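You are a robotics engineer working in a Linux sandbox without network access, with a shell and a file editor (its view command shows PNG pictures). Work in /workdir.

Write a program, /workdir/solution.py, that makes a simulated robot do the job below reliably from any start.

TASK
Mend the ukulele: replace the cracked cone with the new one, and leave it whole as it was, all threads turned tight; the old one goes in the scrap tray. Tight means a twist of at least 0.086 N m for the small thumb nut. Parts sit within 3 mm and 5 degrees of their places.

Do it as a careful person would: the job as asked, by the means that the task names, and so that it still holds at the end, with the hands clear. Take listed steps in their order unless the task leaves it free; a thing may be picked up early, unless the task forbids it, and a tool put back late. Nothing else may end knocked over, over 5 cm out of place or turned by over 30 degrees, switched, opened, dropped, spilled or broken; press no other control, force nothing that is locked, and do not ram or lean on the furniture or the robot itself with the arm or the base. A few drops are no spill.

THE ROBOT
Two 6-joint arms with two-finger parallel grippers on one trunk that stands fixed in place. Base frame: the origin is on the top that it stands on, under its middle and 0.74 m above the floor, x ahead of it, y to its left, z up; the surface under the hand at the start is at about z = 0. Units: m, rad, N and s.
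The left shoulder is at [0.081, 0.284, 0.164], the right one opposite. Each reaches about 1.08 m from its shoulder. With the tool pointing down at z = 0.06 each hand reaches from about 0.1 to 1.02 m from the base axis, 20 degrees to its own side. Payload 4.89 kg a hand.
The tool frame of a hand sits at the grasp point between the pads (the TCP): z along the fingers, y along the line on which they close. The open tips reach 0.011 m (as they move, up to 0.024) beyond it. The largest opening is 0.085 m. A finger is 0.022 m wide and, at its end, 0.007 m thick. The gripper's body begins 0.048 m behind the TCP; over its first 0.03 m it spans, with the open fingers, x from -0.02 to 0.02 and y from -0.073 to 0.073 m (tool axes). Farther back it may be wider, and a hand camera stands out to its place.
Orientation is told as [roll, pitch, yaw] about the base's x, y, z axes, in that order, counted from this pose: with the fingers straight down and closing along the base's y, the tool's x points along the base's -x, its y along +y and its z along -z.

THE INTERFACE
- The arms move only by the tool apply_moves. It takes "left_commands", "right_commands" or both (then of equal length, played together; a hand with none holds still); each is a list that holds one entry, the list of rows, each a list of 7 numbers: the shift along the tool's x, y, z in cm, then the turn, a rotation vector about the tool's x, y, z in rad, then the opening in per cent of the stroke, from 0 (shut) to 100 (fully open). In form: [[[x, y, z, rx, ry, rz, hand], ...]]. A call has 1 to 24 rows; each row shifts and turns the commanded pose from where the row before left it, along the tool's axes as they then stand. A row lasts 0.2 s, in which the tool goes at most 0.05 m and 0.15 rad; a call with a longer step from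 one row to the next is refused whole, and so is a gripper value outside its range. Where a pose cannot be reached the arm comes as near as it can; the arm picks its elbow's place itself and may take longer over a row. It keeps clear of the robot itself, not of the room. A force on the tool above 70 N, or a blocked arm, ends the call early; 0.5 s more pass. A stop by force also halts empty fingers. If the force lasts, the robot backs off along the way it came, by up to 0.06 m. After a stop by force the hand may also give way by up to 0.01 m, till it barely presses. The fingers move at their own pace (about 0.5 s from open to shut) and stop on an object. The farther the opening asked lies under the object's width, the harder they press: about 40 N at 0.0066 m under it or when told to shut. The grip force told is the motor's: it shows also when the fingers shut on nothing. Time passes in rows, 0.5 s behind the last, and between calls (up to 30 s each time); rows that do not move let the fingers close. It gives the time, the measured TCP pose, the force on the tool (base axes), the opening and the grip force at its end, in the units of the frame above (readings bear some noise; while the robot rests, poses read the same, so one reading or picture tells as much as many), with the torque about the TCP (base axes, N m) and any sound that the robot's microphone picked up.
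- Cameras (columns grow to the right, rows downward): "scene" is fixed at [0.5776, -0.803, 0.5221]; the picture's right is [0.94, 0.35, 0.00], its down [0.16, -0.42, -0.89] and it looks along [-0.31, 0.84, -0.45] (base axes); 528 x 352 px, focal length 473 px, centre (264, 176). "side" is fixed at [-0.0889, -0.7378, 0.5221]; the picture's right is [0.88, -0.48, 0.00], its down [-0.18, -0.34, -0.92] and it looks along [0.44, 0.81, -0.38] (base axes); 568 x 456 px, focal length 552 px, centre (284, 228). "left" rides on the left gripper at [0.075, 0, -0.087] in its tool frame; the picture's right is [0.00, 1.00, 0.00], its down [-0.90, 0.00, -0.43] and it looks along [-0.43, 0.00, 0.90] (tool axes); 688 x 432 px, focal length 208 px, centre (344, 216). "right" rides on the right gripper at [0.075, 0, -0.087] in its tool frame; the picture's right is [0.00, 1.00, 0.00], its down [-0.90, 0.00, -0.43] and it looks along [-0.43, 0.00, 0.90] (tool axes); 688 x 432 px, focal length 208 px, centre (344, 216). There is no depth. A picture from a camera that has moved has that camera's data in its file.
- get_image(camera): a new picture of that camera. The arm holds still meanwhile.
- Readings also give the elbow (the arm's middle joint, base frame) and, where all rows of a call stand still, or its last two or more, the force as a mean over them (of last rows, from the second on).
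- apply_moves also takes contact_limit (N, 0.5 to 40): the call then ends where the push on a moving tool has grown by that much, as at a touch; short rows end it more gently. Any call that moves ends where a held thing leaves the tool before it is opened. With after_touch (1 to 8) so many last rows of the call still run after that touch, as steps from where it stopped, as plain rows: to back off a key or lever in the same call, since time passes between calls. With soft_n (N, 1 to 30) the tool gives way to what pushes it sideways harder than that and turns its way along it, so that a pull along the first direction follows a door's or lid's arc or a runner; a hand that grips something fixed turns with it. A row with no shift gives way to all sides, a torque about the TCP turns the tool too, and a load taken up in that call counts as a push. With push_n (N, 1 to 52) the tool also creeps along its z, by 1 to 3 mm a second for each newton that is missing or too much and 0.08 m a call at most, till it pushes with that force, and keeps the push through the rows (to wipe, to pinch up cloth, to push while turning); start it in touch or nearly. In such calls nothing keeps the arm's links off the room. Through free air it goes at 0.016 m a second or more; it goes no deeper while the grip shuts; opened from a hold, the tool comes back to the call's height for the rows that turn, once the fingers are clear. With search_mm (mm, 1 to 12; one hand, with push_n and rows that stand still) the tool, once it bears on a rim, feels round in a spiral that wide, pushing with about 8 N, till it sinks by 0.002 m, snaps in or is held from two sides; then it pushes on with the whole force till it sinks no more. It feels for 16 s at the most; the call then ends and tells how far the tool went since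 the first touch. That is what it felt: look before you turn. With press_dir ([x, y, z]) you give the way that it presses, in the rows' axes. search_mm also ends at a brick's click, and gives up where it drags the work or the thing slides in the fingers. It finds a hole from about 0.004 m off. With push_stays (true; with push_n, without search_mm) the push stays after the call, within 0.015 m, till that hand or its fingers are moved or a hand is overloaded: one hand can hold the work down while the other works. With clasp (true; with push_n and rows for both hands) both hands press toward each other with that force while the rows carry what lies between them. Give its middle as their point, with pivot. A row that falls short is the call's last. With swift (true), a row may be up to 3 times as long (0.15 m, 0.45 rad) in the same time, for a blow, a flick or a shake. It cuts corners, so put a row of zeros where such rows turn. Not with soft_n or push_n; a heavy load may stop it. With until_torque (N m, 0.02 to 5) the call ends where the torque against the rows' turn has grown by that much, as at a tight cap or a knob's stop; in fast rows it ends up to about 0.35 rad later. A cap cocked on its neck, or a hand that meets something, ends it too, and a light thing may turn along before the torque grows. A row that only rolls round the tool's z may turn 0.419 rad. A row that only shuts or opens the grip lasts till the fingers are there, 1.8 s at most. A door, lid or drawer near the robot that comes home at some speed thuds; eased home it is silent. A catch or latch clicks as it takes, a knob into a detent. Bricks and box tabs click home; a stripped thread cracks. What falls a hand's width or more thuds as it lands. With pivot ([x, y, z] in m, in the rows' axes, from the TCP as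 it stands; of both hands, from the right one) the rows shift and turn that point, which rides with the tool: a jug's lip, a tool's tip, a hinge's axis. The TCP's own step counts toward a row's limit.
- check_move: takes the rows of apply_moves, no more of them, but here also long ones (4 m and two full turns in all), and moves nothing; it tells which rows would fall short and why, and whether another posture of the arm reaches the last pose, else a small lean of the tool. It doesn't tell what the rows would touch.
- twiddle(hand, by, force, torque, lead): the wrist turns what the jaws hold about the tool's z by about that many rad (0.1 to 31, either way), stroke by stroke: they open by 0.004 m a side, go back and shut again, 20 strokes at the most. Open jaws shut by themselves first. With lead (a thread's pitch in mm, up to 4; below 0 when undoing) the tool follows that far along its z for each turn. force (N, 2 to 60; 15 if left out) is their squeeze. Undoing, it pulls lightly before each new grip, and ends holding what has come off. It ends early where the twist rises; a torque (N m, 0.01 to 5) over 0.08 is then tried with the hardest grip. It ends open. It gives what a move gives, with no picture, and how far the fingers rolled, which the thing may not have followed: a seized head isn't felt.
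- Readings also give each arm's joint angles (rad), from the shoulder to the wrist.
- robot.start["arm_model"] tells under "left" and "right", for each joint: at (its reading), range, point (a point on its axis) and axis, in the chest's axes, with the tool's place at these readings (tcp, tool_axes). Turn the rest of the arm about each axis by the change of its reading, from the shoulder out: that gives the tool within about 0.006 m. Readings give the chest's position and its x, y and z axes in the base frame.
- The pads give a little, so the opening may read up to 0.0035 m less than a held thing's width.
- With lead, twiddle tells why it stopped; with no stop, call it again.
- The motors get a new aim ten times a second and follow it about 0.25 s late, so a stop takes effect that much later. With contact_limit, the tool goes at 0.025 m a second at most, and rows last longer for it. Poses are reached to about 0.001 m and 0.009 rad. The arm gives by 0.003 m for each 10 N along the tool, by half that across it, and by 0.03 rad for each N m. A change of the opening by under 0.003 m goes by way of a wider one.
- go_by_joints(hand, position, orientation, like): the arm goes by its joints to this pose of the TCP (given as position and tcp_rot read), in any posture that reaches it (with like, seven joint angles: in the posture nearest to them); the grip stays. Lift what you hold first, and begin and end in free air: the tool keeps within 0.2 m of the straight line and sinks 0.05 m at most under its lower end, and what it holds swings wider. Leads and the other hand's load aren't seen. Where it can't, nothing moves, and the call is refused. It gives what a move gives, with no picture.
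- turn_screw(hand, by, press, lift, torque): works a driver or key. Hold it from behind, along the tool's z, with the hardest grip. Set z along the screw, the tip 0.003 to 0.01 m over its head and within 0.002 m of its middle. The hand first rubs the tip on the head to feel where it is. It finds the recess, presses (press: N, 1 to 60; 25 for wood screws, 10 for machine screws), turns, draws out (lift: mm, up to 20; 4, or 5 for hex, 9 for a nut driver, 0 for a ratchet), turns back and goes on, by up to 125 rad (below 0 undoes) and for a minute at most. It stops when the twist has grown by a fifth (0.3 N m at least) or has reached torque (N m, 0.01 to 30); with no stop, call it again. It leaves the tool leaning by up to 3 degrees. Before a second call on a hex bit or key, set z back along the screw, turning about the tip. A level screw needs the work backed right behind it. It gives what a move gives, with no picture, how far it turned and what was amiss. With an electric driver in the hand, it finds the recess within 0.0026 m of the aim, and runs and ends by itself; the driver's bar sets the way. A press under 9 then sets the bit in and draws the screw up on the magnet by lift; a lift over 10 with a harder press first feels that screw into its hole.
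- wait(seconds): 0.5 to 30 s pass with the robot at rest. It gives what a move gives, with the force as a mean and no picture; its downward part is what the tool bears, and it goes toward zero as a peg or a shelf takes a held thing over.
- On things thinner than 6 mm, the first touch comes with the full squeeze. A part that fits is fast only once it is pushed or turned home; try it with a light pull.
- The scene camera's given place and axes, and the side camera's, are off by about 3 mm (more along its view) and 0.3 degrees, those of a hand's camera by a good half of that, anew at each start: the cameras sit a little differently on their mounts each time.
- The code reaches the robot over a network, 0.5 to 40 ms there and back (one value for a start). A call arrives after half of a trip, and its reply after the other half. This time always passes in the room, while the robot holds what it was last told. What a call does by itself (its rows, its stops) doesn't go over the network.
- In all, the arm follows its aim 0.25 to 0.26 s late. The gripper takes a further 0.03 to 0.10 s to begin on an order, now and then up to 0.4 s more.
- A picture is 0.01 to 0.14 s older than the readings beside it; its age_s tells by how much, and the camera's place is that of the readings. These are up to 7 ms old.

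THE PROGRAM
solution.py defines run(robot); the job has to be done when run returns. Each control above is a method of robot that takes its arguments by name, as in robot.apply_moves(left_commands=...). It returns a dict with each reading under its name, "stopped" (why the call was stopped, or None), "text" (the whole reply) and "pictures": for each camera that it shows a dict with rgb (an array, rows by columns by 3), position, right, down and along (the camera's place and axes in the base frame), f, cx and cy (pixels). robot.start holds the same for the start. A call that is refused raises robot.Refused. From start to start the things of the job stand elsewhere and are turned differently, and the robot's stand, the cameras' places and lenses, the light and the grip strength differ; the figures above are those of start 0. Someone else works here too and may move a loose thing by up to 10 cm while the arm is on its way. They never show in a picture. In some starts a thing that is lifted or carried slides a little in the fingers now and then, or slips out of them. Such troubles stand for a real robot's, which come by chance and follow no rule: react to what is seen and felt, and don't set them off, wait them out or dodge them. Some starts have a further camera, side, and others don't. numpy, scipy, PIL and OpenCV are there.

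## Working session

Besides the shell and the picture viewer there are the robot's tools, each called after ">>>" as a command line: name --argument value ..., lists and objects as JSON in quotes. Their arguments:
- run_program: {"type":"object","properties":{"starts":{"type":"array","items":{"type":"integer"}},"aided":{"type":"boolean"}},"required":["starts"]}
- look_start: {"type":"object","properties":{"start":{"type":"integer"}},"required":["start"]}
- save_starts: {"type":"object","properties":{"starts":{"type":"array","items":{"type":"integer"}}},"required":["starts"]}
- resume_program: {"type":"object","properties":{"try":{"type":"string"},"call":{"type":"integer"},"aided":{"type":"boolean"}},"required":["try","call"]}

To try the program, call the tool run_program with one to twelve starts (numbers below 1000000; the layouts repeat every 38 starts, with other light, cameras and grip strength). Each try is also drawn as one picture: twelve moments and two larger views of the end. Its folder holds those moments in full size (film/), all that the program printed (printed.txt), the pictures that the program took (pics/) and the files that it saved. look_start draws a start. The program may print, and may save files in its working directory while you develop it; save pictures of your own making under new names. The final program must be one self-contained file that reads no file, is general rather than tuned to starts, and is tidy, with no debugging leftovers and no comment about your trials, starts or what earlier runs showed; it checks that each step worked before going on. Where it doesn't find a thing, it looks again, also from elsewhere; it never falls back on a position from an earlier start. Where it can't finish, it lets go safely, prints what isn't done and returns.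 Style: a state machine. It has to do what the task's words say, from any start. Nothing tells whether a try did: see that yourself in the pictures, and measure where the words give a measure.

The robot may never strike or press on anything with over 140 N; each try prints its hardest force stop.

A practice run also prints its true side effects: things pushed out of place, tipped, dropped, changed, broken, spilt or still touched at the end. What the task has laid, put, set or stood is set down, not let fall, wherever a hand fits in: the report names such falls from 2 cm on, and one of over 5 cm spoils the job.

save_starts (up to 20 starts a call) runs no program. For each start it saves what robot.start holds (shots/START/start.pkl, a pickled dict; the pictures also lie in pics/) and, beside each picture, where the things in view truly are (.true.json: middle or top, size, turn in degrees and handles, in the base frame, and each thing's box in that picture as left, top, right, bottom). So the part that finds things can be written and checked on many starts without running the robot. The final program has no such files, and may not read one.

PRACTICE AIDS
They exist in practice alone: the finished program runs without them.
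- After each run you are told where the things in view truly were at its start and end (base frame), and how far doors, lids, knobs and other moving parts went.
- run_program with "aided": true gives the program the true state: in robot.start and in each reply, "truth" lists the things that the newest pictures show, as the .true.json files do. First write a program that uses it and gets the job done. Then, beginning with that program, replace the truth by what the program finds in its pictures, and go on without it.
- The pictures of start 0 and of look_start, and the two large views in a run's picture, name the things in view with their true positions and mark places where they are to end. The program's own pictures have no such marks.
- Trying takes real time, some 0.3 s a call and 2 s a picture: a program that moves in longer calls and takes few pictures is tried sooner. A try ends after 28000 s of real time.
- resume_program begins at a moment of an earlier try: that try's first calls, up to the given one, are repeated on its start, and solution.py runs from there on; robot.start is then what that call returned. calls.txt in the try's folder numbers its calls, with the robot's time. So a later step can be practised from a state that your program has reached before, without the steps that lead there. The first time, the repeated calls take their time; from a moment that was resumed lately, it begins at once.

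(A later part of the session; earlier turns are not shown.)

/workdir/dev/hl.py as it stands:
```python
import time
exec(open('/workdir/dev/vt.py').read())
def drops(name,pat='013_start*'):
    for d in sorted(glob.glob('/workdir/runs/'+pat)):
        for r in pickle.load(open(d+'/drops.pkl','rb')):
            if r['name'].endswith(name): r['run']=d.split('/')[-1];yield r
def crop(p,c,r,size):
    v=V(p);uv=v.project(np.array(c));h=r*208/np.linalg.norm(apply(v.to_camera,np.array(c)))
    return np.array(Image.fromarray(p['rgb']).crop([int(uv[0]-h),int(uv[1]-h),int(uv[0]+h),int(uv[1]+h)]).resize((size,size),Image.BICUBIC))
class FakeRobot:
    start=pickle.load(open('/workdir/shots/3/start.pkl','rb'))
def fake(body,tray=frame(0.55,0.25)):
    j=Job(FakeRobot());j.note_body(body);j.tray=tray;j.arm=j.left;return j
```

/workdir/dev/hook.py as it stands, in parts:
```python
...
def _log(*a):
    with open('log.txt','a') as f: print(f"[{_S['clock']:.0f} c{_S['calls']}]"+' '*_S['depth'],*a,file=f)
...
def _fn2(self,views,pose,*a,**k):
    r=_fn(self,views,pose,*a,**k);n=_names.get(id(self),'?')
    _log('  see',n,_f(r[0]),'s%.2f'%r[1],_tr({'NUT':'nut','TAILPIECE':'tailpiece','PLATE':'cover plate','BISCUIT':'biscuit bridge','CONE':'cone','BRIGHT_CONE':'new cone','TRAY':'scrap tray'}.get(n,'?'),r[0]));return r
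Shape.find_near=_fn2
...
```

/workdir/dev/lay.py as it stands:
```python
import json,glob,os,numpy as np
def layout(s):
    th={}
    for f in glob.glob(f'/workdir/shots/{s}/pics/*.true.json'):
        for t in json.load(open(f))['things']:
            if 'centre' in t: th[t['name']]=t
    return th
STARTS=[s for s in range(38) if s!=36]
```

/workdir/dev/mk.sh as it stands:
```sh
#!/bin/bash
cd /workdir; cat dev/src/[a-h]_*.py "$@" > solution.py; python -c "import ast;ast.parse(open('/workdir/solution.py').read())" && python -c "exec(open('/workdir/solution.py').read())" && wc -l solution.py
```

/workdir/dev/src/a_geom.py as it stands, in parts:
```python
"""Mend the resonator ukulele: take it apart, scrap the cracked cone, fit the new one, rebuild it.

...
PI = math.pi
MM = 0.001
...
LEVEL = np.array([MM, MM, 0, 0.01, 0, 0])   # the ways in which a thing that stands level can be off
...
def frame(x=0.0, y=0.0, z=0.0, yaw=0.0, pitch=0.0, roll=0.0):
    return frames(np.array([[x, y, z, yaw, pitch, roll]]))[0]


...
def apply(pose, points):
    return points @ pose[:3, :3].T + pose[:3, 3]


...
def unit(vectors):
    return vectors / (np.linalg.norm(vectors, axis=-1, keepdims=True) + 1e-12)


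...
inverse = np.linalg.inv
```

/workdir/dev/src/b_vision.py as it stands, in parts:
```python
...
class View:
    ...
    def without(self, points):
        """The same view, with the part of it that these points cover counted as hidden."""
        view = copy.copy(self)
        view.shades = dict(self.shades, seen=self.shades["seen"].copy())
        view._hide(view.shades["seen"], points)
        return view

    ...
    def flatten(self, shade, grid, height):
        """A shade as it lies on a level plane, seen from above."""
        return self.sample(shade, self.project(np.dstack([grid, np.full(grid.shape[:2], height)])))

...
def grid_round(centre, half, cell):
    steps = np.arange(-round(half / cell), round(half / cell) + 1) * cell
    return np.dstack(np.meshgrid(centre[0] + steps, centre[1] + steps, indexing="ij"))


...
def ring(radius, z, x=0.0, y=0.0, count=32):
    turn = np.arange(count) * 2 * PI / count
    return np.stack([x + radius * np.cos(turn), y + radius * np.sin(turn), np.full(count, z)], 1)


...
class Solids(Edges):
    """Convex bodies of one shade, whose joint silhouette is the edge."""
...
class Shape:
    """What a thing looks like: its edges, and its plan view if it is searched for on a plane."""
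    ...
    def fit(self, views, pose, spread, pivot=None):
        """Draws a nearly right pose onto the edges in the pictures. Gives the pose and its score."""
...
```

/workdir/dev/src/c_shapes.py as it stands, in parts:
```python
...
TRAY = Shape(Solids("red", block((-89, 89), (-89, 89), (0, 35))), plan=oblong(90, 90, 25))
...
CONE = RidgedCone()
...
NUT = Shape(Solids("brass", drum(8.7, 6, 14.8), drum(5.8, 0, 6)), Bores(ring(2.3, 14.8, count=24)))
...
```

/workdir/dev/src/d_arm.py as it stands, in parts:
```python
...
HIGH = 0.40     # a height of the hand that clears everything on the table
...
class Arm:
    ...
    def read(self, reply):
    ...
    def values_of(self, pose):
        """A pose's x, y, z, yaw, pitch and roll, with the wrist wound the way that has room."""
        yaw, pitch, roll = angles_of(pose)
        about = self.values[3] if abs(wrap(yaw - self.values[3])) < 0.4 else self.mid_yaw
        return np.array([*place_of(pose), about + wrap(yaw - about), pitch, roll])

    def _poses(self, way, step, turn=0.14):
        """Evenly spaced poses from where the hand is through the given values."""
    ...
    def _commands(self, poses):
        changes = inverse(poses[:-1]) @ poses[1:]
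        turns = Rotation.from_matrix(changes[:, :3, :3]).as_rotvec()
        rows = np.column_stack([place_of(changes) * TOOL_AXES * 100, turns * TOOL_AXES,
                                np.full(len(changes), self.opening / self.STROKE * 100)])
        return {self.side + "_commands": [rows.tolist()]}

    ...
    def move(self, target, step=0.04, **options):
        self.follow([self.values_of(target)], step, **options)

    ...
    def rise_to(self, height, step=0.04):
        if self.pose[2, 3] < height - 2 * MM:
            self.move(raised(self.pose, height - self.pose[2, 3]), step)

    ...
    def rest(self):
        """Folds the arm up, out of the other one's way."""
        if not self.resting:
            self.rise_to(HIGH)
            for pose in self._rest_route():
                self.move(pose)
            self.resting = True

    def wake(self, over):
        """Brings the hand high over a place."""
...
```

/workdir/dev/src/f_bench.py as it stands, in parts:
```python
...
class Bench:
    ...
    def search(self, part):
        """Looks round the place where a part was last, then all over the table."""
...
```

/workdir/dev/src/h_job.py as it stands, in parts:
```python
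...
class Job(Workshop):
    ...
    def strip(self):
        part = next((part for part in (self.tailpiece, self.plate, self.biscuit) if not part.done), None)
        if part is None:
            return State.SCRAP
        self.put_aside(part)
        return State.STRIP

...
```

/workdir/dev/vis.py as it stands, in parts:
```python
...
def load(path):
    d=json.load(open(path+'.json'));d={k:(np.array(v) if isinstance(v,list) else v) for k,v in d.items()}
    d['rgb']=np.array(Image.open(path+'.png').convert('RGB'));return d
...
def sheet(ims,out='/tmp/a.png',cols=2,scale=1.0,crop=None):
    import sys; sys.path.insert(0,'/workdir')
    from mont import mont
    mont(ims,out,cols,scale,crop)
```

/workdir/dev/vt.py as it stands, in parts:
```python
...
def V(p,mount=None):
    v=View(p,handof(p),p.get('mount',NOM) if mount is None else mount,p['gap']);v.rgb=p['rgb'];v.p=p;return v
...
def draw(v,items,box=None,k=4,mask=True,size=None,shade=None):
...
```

View /tmp/a.png

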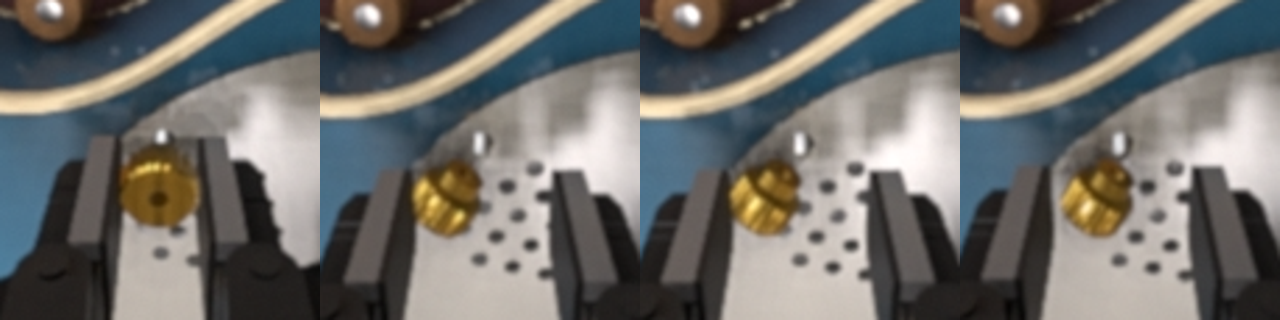

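```bash
cd /workdir; cat > dev/nuts.py <<'E'
import re,sys,glob,pickle,numpy as np
for d in sorted(glob.glob('/workdir/runs/'+sys.argv[1]+'_start*')):
    L=open(d+'/log.txt').read().split('\n');on=False;cur=[];xy=None;pend=False;lastF=None
    for l in L:
        if '= screw' in l: on=True
        if not on: continue
        m=re.search(r'(feel_to|wriggle).*F\[(.*?)\]',l)
        if m: lastF=m.group(1)[0]+m.group(2).split(',')[2].strip()
        if 'seat -> True' in l: cur.append('F'+lastF)
        m=re.search(r'twiddle (\S+).*\((.*) ([\d.]+)\) <(\S+) (\S+) (\S+)\|',l)
        if m:
            xy=np.array([float(m.group(4)),float(m.group(5))])/1000
            if m.group(2): cur.append(('R' if 'rose' in m.group(2) else '?')+'%.1f'%float(m.group(3)));pend=True
            else: cur.append('%.0f'%float(m.group(6)))
        m=re.search(r'pic (\d+)',l)
        if m and pend:
            pend=False;p=pickle.load(open(d+'/p%03d.pkl'%int(m.group(1)),'rb'))
            t=[t for t in p['truth'] or [] if 'nut' in t['name'] and np.linalg.norm(t['centre'][:2]-xy)<0.006]
            cur.append('[%d]'%((t[0]['yaw']+90+135)%180-135) if t else '[-]')
        if '> finish' in l: cur.append('|')
    if cur: print(d.split('_')[-1],' '.join(cur))
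E
python dev/nuts.py 015; grep -A12 'see TRAY' runs/015_start6/log.txt | grep 'TRAY\|pic' | cut -c1-150;  grep -B9 -A6 TROUBLE runs/015_start22/log.txt | cut -c1-150; grep -B3 -A25 TROUBLE runs/015_start9/log.txt | grep -v settle| cut -c1-150
```

```text
start13 Fw0.5 107 105 104 103 103 103 R0.6 [-24] R0.0 | [-24] Ff-0.2 115 114 114 114 113 113 R0.8 [-35] R1.1 [-51] R0.0 [-51] | Ff0.8 107 104 104 103 102 102 R0.6 [-33] R0.2 | [-28]
start2 Ff-1.1 106 104 104 104 103 103 R0.7 [-30] R0.0 | [-33] Ff0.2 113 114 114 114 114 113 R0.8 [-37] R0.0 [-45] | Ff-0.5 104 104 104 103 103 103 R0.6 [-37] R0.0 | [-41]
start22 Ff-1.9 108 105 104 103 103 102 R3.9 [-55] R0.0 | [-58] Ff-3.1 117 115 114 113 113 113 R3.8 [-73] R0.0 [-75] | Ff-0.3 106 104 104 103 103 102 R0.6 [-37] R0.0 | [-37]
start27 Fw1.3 106 105 104 103 102 103 R3.5 [-67] R3.6 [-70] R0.0 | [-70] Ff0.5 113 114 114 113 112 112 R0.7 [-61] R0.3 [-64] | Ff-5.6 ?3.7 [-] ?3.7 [-] ?0.0 [-] ?0.0 [-] ?0.0 [-] ?0.0 [-] ?0.0 [-] ?0.0 [-] ?0.0
start5 Ff-0.3 105 106 104 104 104 102 R0.2 [-42] R0.0 | [-49] Ff-0.1 114 116 114 114 114 113 R0.8 [-39] R0.4 [-41] | Ff-2.3 106 104 104 104 103 103 R0.8 [-66] R0.4 | [-71]
start6 Ff-0.1 105 105 105 103 102 102 R0.6 [-36] R0.4 | [-40] Ff-0.7 113 115 113 114 113 114 R0.5 [-43] R0.0 [-48] | Ff-1.3 106 104 104 103 103 102 R0.6 [-21] R0.0 | [-24]
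start8 Ff0.5 106 105 104 105 104 102 R0.7 [-36] R0.0 | [-50] Ff-0.9 114 114 114 114 114 113 R0.4 [-53] R0.0 [-53] | Ff1.5 106 104 103 104 103 102 R0.2 [-32] R0.0 | [-30]
start9 Ff-0.3 106 104 105 104 103 103 R0.8 [-36] R0.4 | [-39] Ff-0.2 114 114 115 114 114 112 R0.6 [-27] R0.0 [-29] | Ff0.2 107 104 104 104 102 102 R0.6 [-33] R0.3 | [-33]
[42 c33]   see TRAY <472.6 159.6 0.0|24 0.0 0.0> s0.03 TRUE(549 214 f0 y-15 t0)
[45 c36] pic 10 <361.3 300.4 350.3|-0 25.0 -0.1>
[45 c36]   see TRAY <524.5 233.4 0.0|7 0.0 0.0> s0.15 TRUE(549 214 f0 y-15 t0)
[48 c39] pic 11 <519.8 299.0 350.6|-0 25.2 -0.1>
[48 c39]   see TRAY <550.9 214.1 0.0|75 0.0 0.0> s0.93 TRUE(549 214 f0 y-15 t0)
[55 c43]   pic 12 <240.6 -71.0 122.1|0 0.2 0.1>
[856 c240]   see TRAY <549.2 215.4 0.0|75 0.0 0.0> s0.39 TRUE(549 214 f0 y-15 t0)
[860 c243] pic 45 <550.9 214.0 200.9|-0 -0.3 -0.2>
[860 c243]   see TRAY <491.9 228.6 0.0|13 0.0 0.0> s0.02 TRUE(549 214 f0 y-15 t0)
[866 c246] pic 46 <550.7 214.6 95.9|-0 -0.3 -0.2>
[866 c246]   see TRAY <549.3 215.0 0.0|75 0.0 0.0> s0.43 TRUE(549 214 f0 y-15 t0)
[932 c313] ===== rebuild 1
[932 c313] > find cover plate
[937 c317]  pic 52 <265.7 221.1 79.6|1 -0.2 0.2>
[937 c317]    see PLATE <265.6 220.8 0.0|0 0.0 0.0> s0.98 TRUE(266 221 f0 y0 t0)
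[937 c317] find cover plate -> None <265.6 220.8 0.0|0 0.0 0.0>TRUE(266 221 f0 y0 t0)
[937 c317] > pick cover plate
[937 c317]  choose_grip cover plate -> (<265.6 220.8 42.3|0 0.0 0.0> 0.0160 False) 
[939 c320]  pic 53 <266.1 220.4 58.5|0 -0.1 0.3>
[939 c320]    see PLATE <266.7 217.9 0.0|-2 0.0 0.0> s0.04 TRUE(261 281 f0 y-2 t0)
[939 c320]  !! TROUBLE pick the cover plate is not where it was seen
[939 c320] > recover
[943 c323] ===== rebuild 2
[943 c323] > find cover plate
[949 c326]  pic 54 <266.2 220.5 79.2|1 0.2 0.1>
[949 c326]    see PLATE <266.7 217.6 0.0|-2 0.0 0.0> s0.06 TRUE(261 281 f0 y-2 t0)
[949 c326]  > search cover plate
[726 c184]   way (-0 69 22) (-44 6 35) (-30 -41 35) (7 -76 23) (48 -116 15) (62 -163 8)
[728 c185]   STOP stopped in row 4 (left hand): the held thing left the tool; the commanded pose is now the measured one
[728 c185]      ~ <303.0 66.5 95.2|1 -0.1 -0.1> TRUE(303 66 f75 y2 t0) gap0.0
[728 c185]   !! TROUBLE carry the part left the fingers
[728 c185] > recover
[731 c187] ===== strip 3
[731 c187] > find tailpiece
[731 c187]  > search tailpiece
[736 c191]   pic 27 <302.7 66.8 203.0|173 0.1 -0.1>
[740 c194]   pic 28 <302.9 67.2 202.8|-96 0.0 0.0>
[744 c197]   pic 29 <303.2 66.3 203.8|-7 -0.1 0.2>
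[748 c200]   pic 30 <302.4 66.8 202.9|83 -0.2 0.3>
[758 c204]   pic 31 <303.9 67.6 147.5|173 0.1 0.1>
[762 c207]   pic 32 <304.1 67.9 146.6|-97 -0.1 0.1>
[766 c210]   pic 33 <304.1 66.5 147.4|-6 -0.1 -0.2>
[770 c213]   pic 34 <304.3 67.4 147.6|83 0.1 -0.1>
[770 c213]   resolve tailpiece (. . . .) [304.0, 67.0, 82.0] -> (<302.9 66.3 75.0|2 0.0 0.0> 0.7029) TRUE(303 66 f75 y2 t0)
[770 c213] find tailpiece -> None <302.9 66.3 75.0|2 0.0 0.0>TRUE(303 66 f75 y2 t0)
[770 c213] > pick tailpiece
[770 c213]  choose_grip tailpiece -> (<303.4 51.3 98.3|-88 0.0 0.0> 0.0340 False) 
[783 c217]  pic 35 <302.4 51.3 115.0|-88 0.0 -0.1>
[783 c217]    see TAILPIECE <302.9 65.7 75.0|2 0.0 0.0> s0.61 TRUE(303 66 f75 y2 t0)
[786 c219]  feel_to <303.4 50.7 98.3|-88 0.0 0.0> 4.0000 0.0020 -> False <303.6 50.8 98.0|-88 -0.1 0.1> F[-0.4, 1.0, -0.2] gap46.3
[788 c220]  shut -> None <303.6 50.8 98.4|-88 -0.1 0.1> F[-0.3, 0.5, 1.5] gap34.1
[788 c221]  pic 36 <303.6 50.8 98.4|-88 -0.1 0.1>
[788 c221]    see TAILPIECE <302.9 66.1 75.0|0 0.0 0.0> s0.69 TRUE(303 66 f75 y2 t0)
[788 c221]  take tailpiece <-15.4 -0.3 -23.4|89 0.1 0.1> 0.0340 -> None <-15.4 -0.3 -23.4|89 0.1 0.1>
```

```bash
cd /workdir; grep -h 'see TRAY' runs/01[45]_start*/log.txt | awk '$1+0==0' | grep -v '^.[0-9][0-9] ' | cut -c1-90; cat > /tmp/t4.py <<'E'
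exec(open('/workdir/dev/hl.py').read())
ims=[]
for run,n in (('015_start6',46),('015_start5',0)):
    if n==0: n=len(glob.glob(f'/workdir/runs/{run}/p*.pkl'))
    p=pickle.load(open(f'/workdir/runs/{run}/p{n:03d}.pkl','rb'));v=V(p)
    if p['load']:
        v=v.without(apply(v.hand@p['load'][1],CONE.points));ims+=[draw(v,[(TRAY,p['tray'])],box=[0,0,688,432],k=.9),draw(v,[(TRAY,p['tray'])],box=[0,0,688,432],k=.9,shade='red')]
    else:
        T=p['poses']['tail nut'];ims+=[draw(v,[(NUT,T)],size=620),draw(v,[(NUT,T)],size=620,shade='brass')]
sheet(ims,cols=2)
E
python /tmp/t4.py
```

```text
[817 c235]   see TRAY <550.0 221.3 0.0|102 0.0 0.0> s0.90 TRUE(551 222 f0 y12 t0)
[822 c244]   see TRAY <480.0 299.2 0.0|69 0.0 0.0> s0.73 TRUE(480 298 f0 y-22 t0)
[859 c257]   see TRAY <439.5 276.4 0.0|14 0.0 0.0> s0.88 TRUE(441 276 f0 y14 t0)
[864 c259]   see TRAY <376.7 242.4 0.0|84 0.0 0.0> s0.84 TRUE(377 242 f0 y-6 t0)
[782 c209]   see TRAY <476.1 218.1 0.0|75 0.0 0.0> s0.66 TRUE(476 217 f0 y-15 t0)
[1060 c374]   see TRAY <338.6 286.9 0.0|57 0.0 0.0> s0.80 TRUE(339 287 f0 y-34 t0)
[782 c210]   see TRAY <523.7 207.6 0.0|84 0.0 0.0> s0.58 TRUE(524 207 f0 y-6 t0)
[868 c258]   see TRAY <531.4 266.9 0.0|76 0.0 0.0> s0.66 TRUE(532 266 f0 y-15 t0)
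[856 c240]   see TRAY <549.2 215.4 0.0|75 0.0 0.0> s0.39 TRUE(549 214 f0 y-15 t0)
[860 c243]   see TRAY <491.9 228.6 0.0|13 0.0 0.0> s0.02 TRUE(549 214 f0 y-15 t0)
[866 c246]   see TRAY <549.3 215.0 0.0|75 0.0 0.0> s0.43 TRUE(549 214 f0 y-15 t0)
[861 c256]   see TRAY <474.0 270.7 0.0|60 0.0 0.0> s0.79 TRUE(474 270 f0 y-31 t0)
[946 c325]   see TRAY <406.4 254.2 0.0|66 0.0 0.0> s0.54 TRUE(406 253 f0 y-24 t0)
```

View /tmp/a.png

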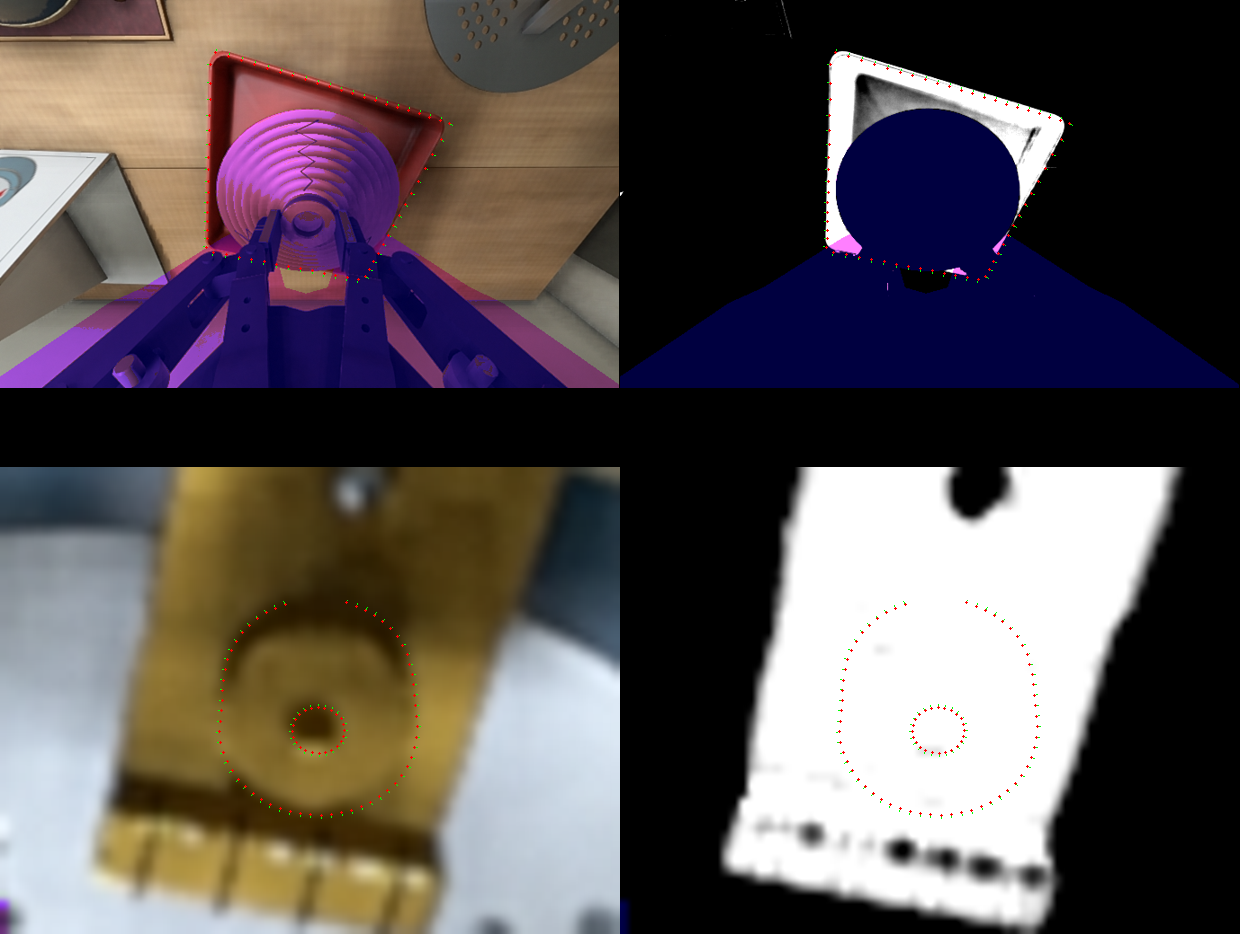

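```bash
cd /workdir; cat > /tmp/t5.py <<'E'
exec(open('/workdir/dev/hl.py').read())
import re
data=[];over={}
for d in sorted(glob.glob('/workdir/runs/01[45]_start*')):
    L=open(d+'/log.txt').read().split('\n');n=0;pics=[]
    for l in L:
        m=re.search(r'pic (\d+)',l)
        if m: n=int(m.group(1));pics.append(n)
        if 'see TRAY' in l and float(re.search(r' s([\d.]+)',l).group(1))>0.3:
            p=pickle.load(open(d+'/p%03d.pkl'%n,'rb'));t=[t for t in p['truth'] if t['name']=='scrap tray' and 'centre' in t]
            v=V(p);v.p=None
            if p['load']: v=v.without(apply(v.hand@p['load'][1],CONE.points))
            v.shades={k:v.shades[k] for k in ('red','seen','rgb')}
            if t: data.append((v,frame(*t[0]['centre'][:2],0,np.radians(t[0]['yaw'])),bool(p['load'])))
        if 'free_place' in l: over[d]=pics[-3:]
def tray(h,top,r,hb=None):
    c=lambda h,z:np.vstack([ring(r,z,x*(h-r),y*(h-r),count=12) for x in (-1,1) for y in (-1,1)])
    return Shape(Solids('red',np.vstack([c(h,top),c(hb or h,0)])))
for h,top,r in ((89,35,.1),(89,35,6),(88,35,6),(87,35,6),(88,32,6),(89,32,6),(90,30,6),(89,30,8),(88,30,8)):
    S=tray(h,top,r);s=[(S.fit([v],T,LEVEL*3)[1],ld) for v,T,ld in data]
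    print(h,top,r,'load',np.round(np.percentile([a for a,b in s if b],[0,50]),2),'free',np.round(np.percentile([a for a,b in s if not b],[0,50]),2))
for d,ns in over.items():
    out=[]
    for n in ns:
        p=pickle.load(open(d+'/p%03d.pkl'%n,'rb'));v=V(p)
        grid=grid_round([0.45,0.4],0.4,5*MM)
        w=(v.flatten('wood',grid,0.)*v.flatten('seen',grid,0.)>.5)
        sh=w.sum(0);ys=grid[0,:,1]
        out.append((round(ys[sh>15].max()-p['body'][1,3],3),round(grid[:,0,0][w.sum(1)>15].max()-p['body'][0,3],3)))
    print(d[-12:],(p['body'][:2,3]*1000).round(),out)
E
python /tmp/t5.py
```

```text
89 35 0.1 load [0.39 0.67] free [0.87 0.93]
89 35 6 load [0.36 0.67] free [0.88 0.97]
88 35 6 load [0.41 0.56] free [0.83 1.  ]
87 35 6 load [0.15 0.36] free [0.75 0.94]
88 32 6 load [0.3  0.37] free [0.83 0.97]
89 32 6 load [0.26 0.41] free [0.85 0.99]
90 30 6 load [0.27 0.41] free [0.87 0.98]
89 30 8 load [0.29 0.38] free [0.83 0.99]
88 30 8 load [0.16 0.36] free [0.72 0.89]
s/014_start0 [304. -18.] [(np.float64(0.578), np.float64(0.306)), (np.float64(0.578), np.float64(0.296)), (np.float64(0.578), np.float64(0.441))]
s/014_start1 [354.  32.] [(np.float64(0.578), np.float64(0.256)), (np.float64(0.583), np.float64(0.236)), (np.float64(0.583), np.float64(0.406))]
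/015_start13 [305. -18.] [(np.float64(0.583), np.float64(0.28)), (np.float64(0.583), np.float64(0.29)), (np.float64(0.583), np.float64(0.44))]
/015_start19 [254. -18.] [(np.float64(0.583), np.float64(0.371)), (np.float64(0.583), np.float64(0.351)), (np.float64(0.583), np.float64(0.441))]
s/015_start2 [305. -18.] [(np.float64(0.578), np.float64(0.29)), (np.float64(0.578), np.float64(0.3)), (np.float64(0.578), np.float64(0.44))]
/015_start22 [255. -19.] [(np.float64(0.579), np.float64(0.365)), (np.float64(0.584), np.float64(0.355)), (np.float64(0.579), np.float64(0.44))]
/015_start25 [354.  32.] [(np.float64(0.578), np.float64(0.241)), (np.float64(0.578), np.float64(0.411)), (np.float64(0.573), np.float64(0.356))]
/015_start26 [255. -18.] [(np.float64(0.583), np.float64(0.35)), (np.float64(0.583), np.float64(0.35)), (np.float64(0.583), np.float64(0.44))]
/015_start27 [255. -19.] [(np.float64(0.584), np.float64(0.39)), (np.float64(0.584), np.float64(0.37)), (np.float64(0.584), np.float64(0.44))]
s/015_start3 [305. -19.] [(np.float64(0.584), np.float64(0.3)), (np.float64(0.579), np.float64(0.29)), (np.float64(0.579), np.float64(0.44))]
s/015_start5 [354. -19.] [(np.float64(0.579), np.float64(0.256)), (np.float64(0.579), np.float64(0.241)), (np.float64(0.579), np.float64(0.421))]
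s/015_start6 [304. -18.] [(np.float64(0.583), np.float64(0.301)), (np.float64(0.578), np.float64(0.266)), (np.float64(0.578), np.float64(0.436))]
s/015_start8 [305. -18.] [(np.float64(0.583), np.float64(0.315)), (np.float64(0.583), np.float64(0.295)), (np.float64(0.583), np.float64(0.44))]
s/015_start9 [304. -18.] [(np.float64(0.578), np.float64(0.311)), (np.float64(0.578), np.float64(0.306)), (np.float64(0.578), np.float64(0.441))]
```

```bash
cd /workdir; cat > /tmp/t6.py <<'E'
exec(open('/workdir/dev/vt.py').read())
def reach_y(W,foot=np.array([.06,.42])):
    d=W[...,:2]-foot;far=np.maximum(np.linalg.norm(d,axis=-1),.14)
    th=np.arctan2(d[...,1],d[...,0])+np.arcsin(.134/far);rad=np.sqrt(far**2-.134**2)-.1;h=W[...,2]-.164;D=np.hypot(rad,h)
    e=.425*np.cos(np.arctan2(h,rad)+np.arccos(np.clip((.425**2+D**2-.392**2)/(2*.425*D),-1,1)))
    return foot[1]+np.maximum(e*np.sin(th),rad*np.sin(th))
ims=[];seen=set()
for s in lay.STARTS:
    th=lay.layout(s);c=np.array(th['cracked cone']['centre'][:2]);t=th['scrap tray'];n=np.array(th['new cone']['centre'][:2])
    g=grid_round([.35,.3],.45,5*MM)
    T=frame(*t['centre'][:2],0,np.radians(t['yaw']));loc=apply(inverse(T),np.dstack([g,g[...,:1]*0]))
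    dt=np.linalg.norm(np.maximum(abs(loc[...,:2])-.08,0),axis=2)-.01
    dm=np.linalg.norm(np.maximum(abs(g-c-[0,-.06])-[.12,.187],0),axis=2)
    dn=np.linalg.norm(g-n,axis=2)-.074
    away=n-[.06,.42];n2=n+unit(away)*max(0,.2-np.linalg.norm(away));dn=np.minimum(dn,np.linalg.norm(g-n2,axis=2)-.074)
    df=np.linalg.norm(g-[.06,.42],axis=2)
    dl=np.linalg.norm(np.maximum(np.dstack([c[0]+.14-g[...,0],g[...,1]-(t['centre'][1]-.106)]),0),axis=2)
    room=np.min([dt,dm,dn,df-.09,dl,c[1]+.58-g[...,1],c[0]+.44-g[...,0],np.linalg.norm(g,axis=2)-.1,g[...,0]+.05],axis=0)-.092
    wall=c[1]+.58-np.max([reach_y(np.dstack([g,np.full(g.shape[:2],z+.242)])) for z in (.05,.15,.25,.4)],axis=0)
    okL=(df>=.275)&(df<.75)&(wall>.065)
    okR=(np.linalg.norm(g-[.06,-.42],axis=2)<.88)&(df>.22)
    print(s,c.round(2),'tray',t['centre'][:2],'cone',n,'L %.0f'%(room[okL].max()*1000),g[okL][room[okL].argmax()].round(3),'R %.0f'%(room[okR].max()*1000),g[okR][room[okR].argmax()].round(3))
    im=np.zeros(g.shape[:2]+(3,),np.uint8);im[room>-.092]=70;im[...,0]+=(okL*60).astype(np.uint8);im[...,2]+=(okR*60).astype(np.uint8);im[...,1]+=((room>.008)*150).astype(np.uint8)
    im=np.ascontiguousarray(im[::-1,::-1]);cv2.putText(im,str(s),(2,14),0,.5,(255,255,255));ims.append(im)
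sheet(ims,cols=8)
E
python /tmp/t6.py
```

```text
0 [ 0.31 -0.02] tray [0.551, 0.222] cone [0.253 0.242] L 45 [0.38 0.41] R 34 [0.375 0.4  ]
1 [0.36 0.03] tray [0.48, 0.298] cone [0.243 0.375] L 30 [0.675 0.44 ] R 39 [0.115 0.205]
2 [ 0.31 -0.02] tray [0.377, 0.242] cone [0.071 0.178] L 50 [0.605 0.375] R 42 [0.605 0.27 ]
3 [ 0.31 -0.02] tray [0.524, 0.207] cone [0.079 0.27 ] L 59 [0.335 0.405] R 70 [0.31 0.39]
4 [ 0.36 -0.02] tray [0.562, 0.248] cone [0.161 0.24 ] L 63 [0.335 0.405] R 64 [0.33 0.4 ]
5 [ 0.36 -0.02] tray [0.532, 0.266] cone [0.192 0.232] L 47 [0.335 0.415] R 55 [0.325 0.41 ]
6 [ 0.31 -0.02] tray [0.549, 0.214] cone [0.211 0.258] L 54 [0.37 0.41] R 47 [0.37 0.4 ]
7 [0.36 0.03] tray [0.512, 0.31] cone [0.224 0.293] L 43 [0.33  0.475] R 18 [0.065 0.2  ]
8 [ 0.31 -0.02] tray [0.474, 0.27] cone [0.192 0.223] L 20 [0.335 0.43 ] R 48 [0.29  0.415]
9 [ 0.31 -0.02] tray [0.406, 0.253] cone [0.121 0.208] L 34 [0.62  0.375] R 13 [0.62  0.255]
10 [0.36 0.03] tray [0.495, 0.285] cone [0.249 0.337] L 28 [0.37 0.49] R 33 [0.105 0.2  ]
11 [ 0.31 -0.02] tray [0.442, 0.247] cone [0.139 0.224] L 24 [0.63  0.375] R 33 [0.28 0.43]
12 [ 0.31 -0.02] tray [0.511, 0.219] cone [0.303 0.323] L -2 [0.655 0.375] R 33 [0.11  0.205]
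13 [ 0.31 -0.02] tray [0.441, 0.276] cone [0.084 0.224] L 25 [0.63  0.375] R 13 [0.28 0.43]
14 [ 0.31 -0.02] tray [0.516, 0.251] cone [0.228 0.292] L 18 [0.365 0.415] R 18 [0.065 0.2  ]
15 [ 0.31 -0.02] tray [0.472, 0.247] cone [0.223 0.301] L 8 [0.34 0.43] R 18 [0.065 0.2  ]
16 [ 0.31 -0.02] tray [0.457, 0.257] cone [0.112 0.196] L 20 [0.635 0.37 ] R 38 [0.28 0.43]
17 [ 0.31 -0.02] tray [0.502, 0.238] cone [0.133 0.254] L 52 [0.335 0.415] R 58 [0.3   0.405]
18 [0.36 0.03] tray [0.447, 0.278] cone [0.115 0.192] L 50 [0.655 0.435] R 11 [0.28 0.43]
19 [ 0.26 -0.02] tray [0.372, 0.26] cone [0.036 0.189] L 26 [0.575 0.38 ] R 14 [0.59 0.26]
20 [ 0.31 -0.02] tray [0.514, 0.232] cone [0.172 0.253] L 54 [0.335 0.41 ] R 56 [0.33 0.41]
21 [0.36 0.03] tray [0.575, 0.273] cone [0.27  0.293] L 50 [0.4   0.465] R 29 [0.095 0.2  ]
22 [ 0.26 -0.02] tray [0.476, 0.217] cone [0.013 0.184] L 38 [0.335 0.43 ] R 57 [0.24 0.26]
23 [0.26 0.03] tray [0.522, 0.252] cone [0.256 0.318] L 43 [0.405 0.47 ] R 5 [0.05 0.2 ]
24 [0.36 0.03] tray [0.615, 0.27] cone [0.324 0.274] L 55 [0.445 0.46 ] R 39 [0.115 0.205]
25 [0.36 0.03] tray [0.486, 0.328] cone [0.24  0.374] L 15 [0.69  0.435] R 39 [0.115 0.205]
26 [ 0.26 -0.02] tray [0.391, 0.265] cone [0.073 0.244] L 21 [0.58 0.38] R 4 [0.28 0.43]
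27 [ 0.26 -0.02] tray [0.339, 0.287] cone [0.091 0.246] L 35 [0.57  0.375] R 19 [0.57  0.295]
28 [ 0.31 -0.02] tray [0.454, 0.275] cone [0.19  0.242] L 5 [0.645 0.27 ] R 26 [0.28 0.43]
29 [ 0.31 -0.02] tray [0.507, 0.256] cone [0.102 0.247] L 38 [0.335 0.43 ] R 53 [0.295 0.415]
30 [ 0.31 -0.02] tray [0.478, 0.221] cone [0.104 0.23 ] L 38 [0.335 0.43 ] R 53 [0.295 0.41 ]
31 [ 0.31 -0.02] tray [0.555, 0.122] cone [0.3   0.211] L 76 [0.465 0.39 ] R 52 [0.455 0.365]
32 [ 0.31 -0.02] tray [0.43, 0.286] cone [0.173 0.223] L 25 [0.63 0.35] R -5 [0.28 0.43]
33 [ 0.31 -0.02] tray [0.424, 0.271] cone [0.078 0.232] L 21 [0.63 0.28] R 3 [0.61  0.265]
34 [ 0.36 -0.02] tray [0.589, 0.234] cone [0.335 0.25 ] L 14 [0.34 0.43] R 45 [0.13 0.2 ]
35 [ 0.31 -0.02] tray [0.542, 0.216] cone [0.065 0.21 ] L 65 [0.29  0.265] R 73 [0.315 0.395]
37 [0.26 0.03] tray [0.529, 0.216] cone [0.223 0.313] L 58 [0.395 0.46 ] R 18 [0.39  0.395]
```

View /tmp/a.png

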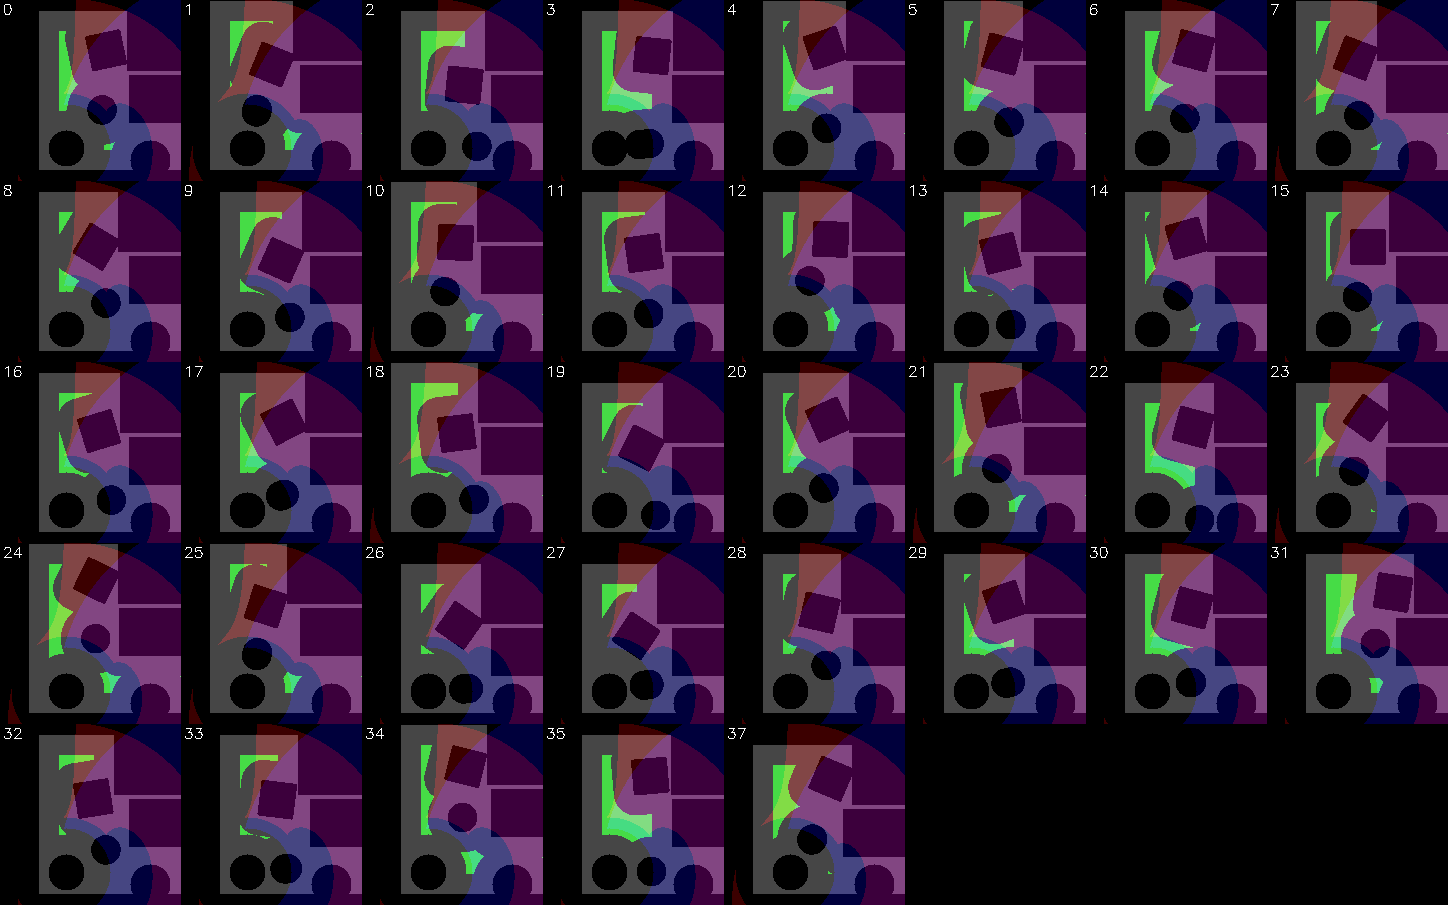

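```bash
cd /workdir; cat > /tmp/x1.py <<'E'
def _go(j):
    L,R=j.left,j.right
    R.rest();L.rise_to(HIGH);L.move(frame(0.45,0.30,0.3))
    def ok(a,*ts):
        P=a._poses([a.values_of(t) for t in ts],0.1,0.45)
        return not any("fall short" in k for k in a.robot.check_move(**a._commands(P)))
    for b in (0.0,-0.8):
      for yaw in (0,PI/2,-PI/2,-PI):
        out=[]
        for z in (0.04,0.09,0.15,0.25):
            best=None
            for d in (0.29,0.275,0.26,0.245,0.23,0.215,0.2):
                u=np.array([math.cos(b),math.sin(b)])
                if ok(L,frame(*(L.foot+0.33*u),z,yaw),frame(*(L.foot+d*u),z,yaw)): best=d
                else: break
            out.append(best)
        _log('L',b,round(yaw,2),out)
    L.rest();R.wake((0.35,0))
    for t in ((0.28,0.43),(0.26,0.40),(0.24,0.36),(0.6,0.26),(0.115,0.205),(0.065,0.2),(0.2,0.25)):
        _log('R',t,[[ok(R,frame(0.3,0.15,0.2,yaw),frame(*t,z,yaw)) for z in (0.04,0.1,0.16,0.22,0.3)] for yaw in (0,PI/2,PI)])
E
dev/mk.sh dev/hook.py /tmp/x1.py
```

```text
1737 solution.py
```

>>> run_program --starts '[28]'

```text
start 28: the program ran to its end; ended at 27 s after 301 calls; force stops 0; side effects: none; picture: runs/016_start28/film.png
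truly, at the start (base frame, m): new cone middle [0.19, 0.242, 0.014], turned -39.0 degrees; biscuit bridge middle [0.307, -0.02, 0.077], turned -90.0 degrees; cover plate middle [0.307, -0.02, 0.086], turned -90.0 degrees; tailpiece middle [0.307, 0.064, 0.081], turned -90.0 degrees; small thumb nut middle [0.307, 0.064, 0.086], turned -90.0 degrees; small thumb nut middle [0.373, -0.072, 0.083], turned -90.0 degrees; small thumb nut middle [0.241, -0.072, 0.083], turned -90.0 degrees; cracked cone middle [0.307, -0.02, 0.059], turned -90.0 degrees; scrap tray top [0.454, 0.275, 0.004], turned -103.0 degrees; leaflet middle [0.574, -0.115, 0.133], turned -85.0 degrees; resonator ukulele middle [0.307, -0.218, 0.047], turned -90.0 degrees; scrap tray middle [0.454, 0.275, 0.018], turned -103.0 degrees
truly, at the end (base frame, m): new cone middle [0.19, 0.242, 0.014], turned -39.0 degrees; biscuit bridge middle [0.307, -0.02, 0.077], turned -90.0 degrees; cover plate middle [0.307, -0.02, 0.086], turned -90.0 degrees; tailpiece middle [0.307, 0.064, 0.081], turned -90.0 degrees; small thumb nut middle [0.307, 0.064, 0.086], turned -90.0 degrees; small thumb nut middle [0.373, -0.072, 0.083], turned -90.0 degrees; small thumb nut middle [0.241, -0.072, 0.083], turned -90.0 degrees; cracked cone middle [0.307, -0.02, 0.059], turned -90.0 degrees; scrap tray top [0.454, 0.275, 0.004], turned -103.0 degrees; resonator ukulele middle [0.307, -0.218, 0.047], turned -90.0 degrees; leaflet middle [0.574, -0.115, 0.133], turned -85.0 degrees
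```

```bash
cd /workdir; cat runs/016_start28/log.txt | sed 's/True/1/g;s/False/0/g'
```

```text
[8 c5] L 0.0 0 [0.245, 0.2, 0.2, 0.2]
[8 c5] L 0.0 1.57 [0.245, 0.2, 0.2, 0.2]
[8 c5] L 0.0 -1.57 [0.245, 0.2, 0.2, 0.2]
[8 c5] L 0.0 -3.14 [None, None, None, None]
[8 c5] L -0.8 0 [0.245, 0.23, 0.2, 0.2]
[8 c5] L -0.8 1.57 [0.245, 0.215, 0.215, 0.2]
[8 c5] L -0.8 -1.57 [0.245, 0.215, 0.215, 0.2]
[8 c5] L -0.8 -3.14 [0.245, 0.2, 0.2, 0.2]
[25 c11] R (0.28, 0.43) [[1, 1, 1, 0, 0], [1, 1, 1, 0, 0], [1, 1, 1, 0, 0]]
[25 c11] R (0.26, 0.4) [[1, 1, 1, 1, 0], [1, 1, 1, 1, 0], [1, 1, 1, 1, 0]]
[25 c11] R (0.24, 0.36) [[1, 1, 1, 1, 1], [1, 1, 1, 1, 1], [1, 1, 1, 1, 1]]
[25 c11] R (0.6, 0.26) [[1, 1, 1, 1, 0], [1, 1, 1, 1, 0], [1, 1, 1, 1, 0]]
[25 c11] R (0.115, 0.205) [[1, 1, 1, 1, 1], [1, 1, 1, 1, 1], [1, 1, 1, 1, 1]]
[25 c11] R (0.065, 0.2) [[1, 1, 1, 1, 1], [1, 1, 1, 1, 1], [1, 1, 1, 1, 1]]
[25 c11] R (0.2, 0.25) [[1, 1, 1, 1, 1], [1, 1, 1, 1, 1], [1, 1, 1, 1, 1]]
```

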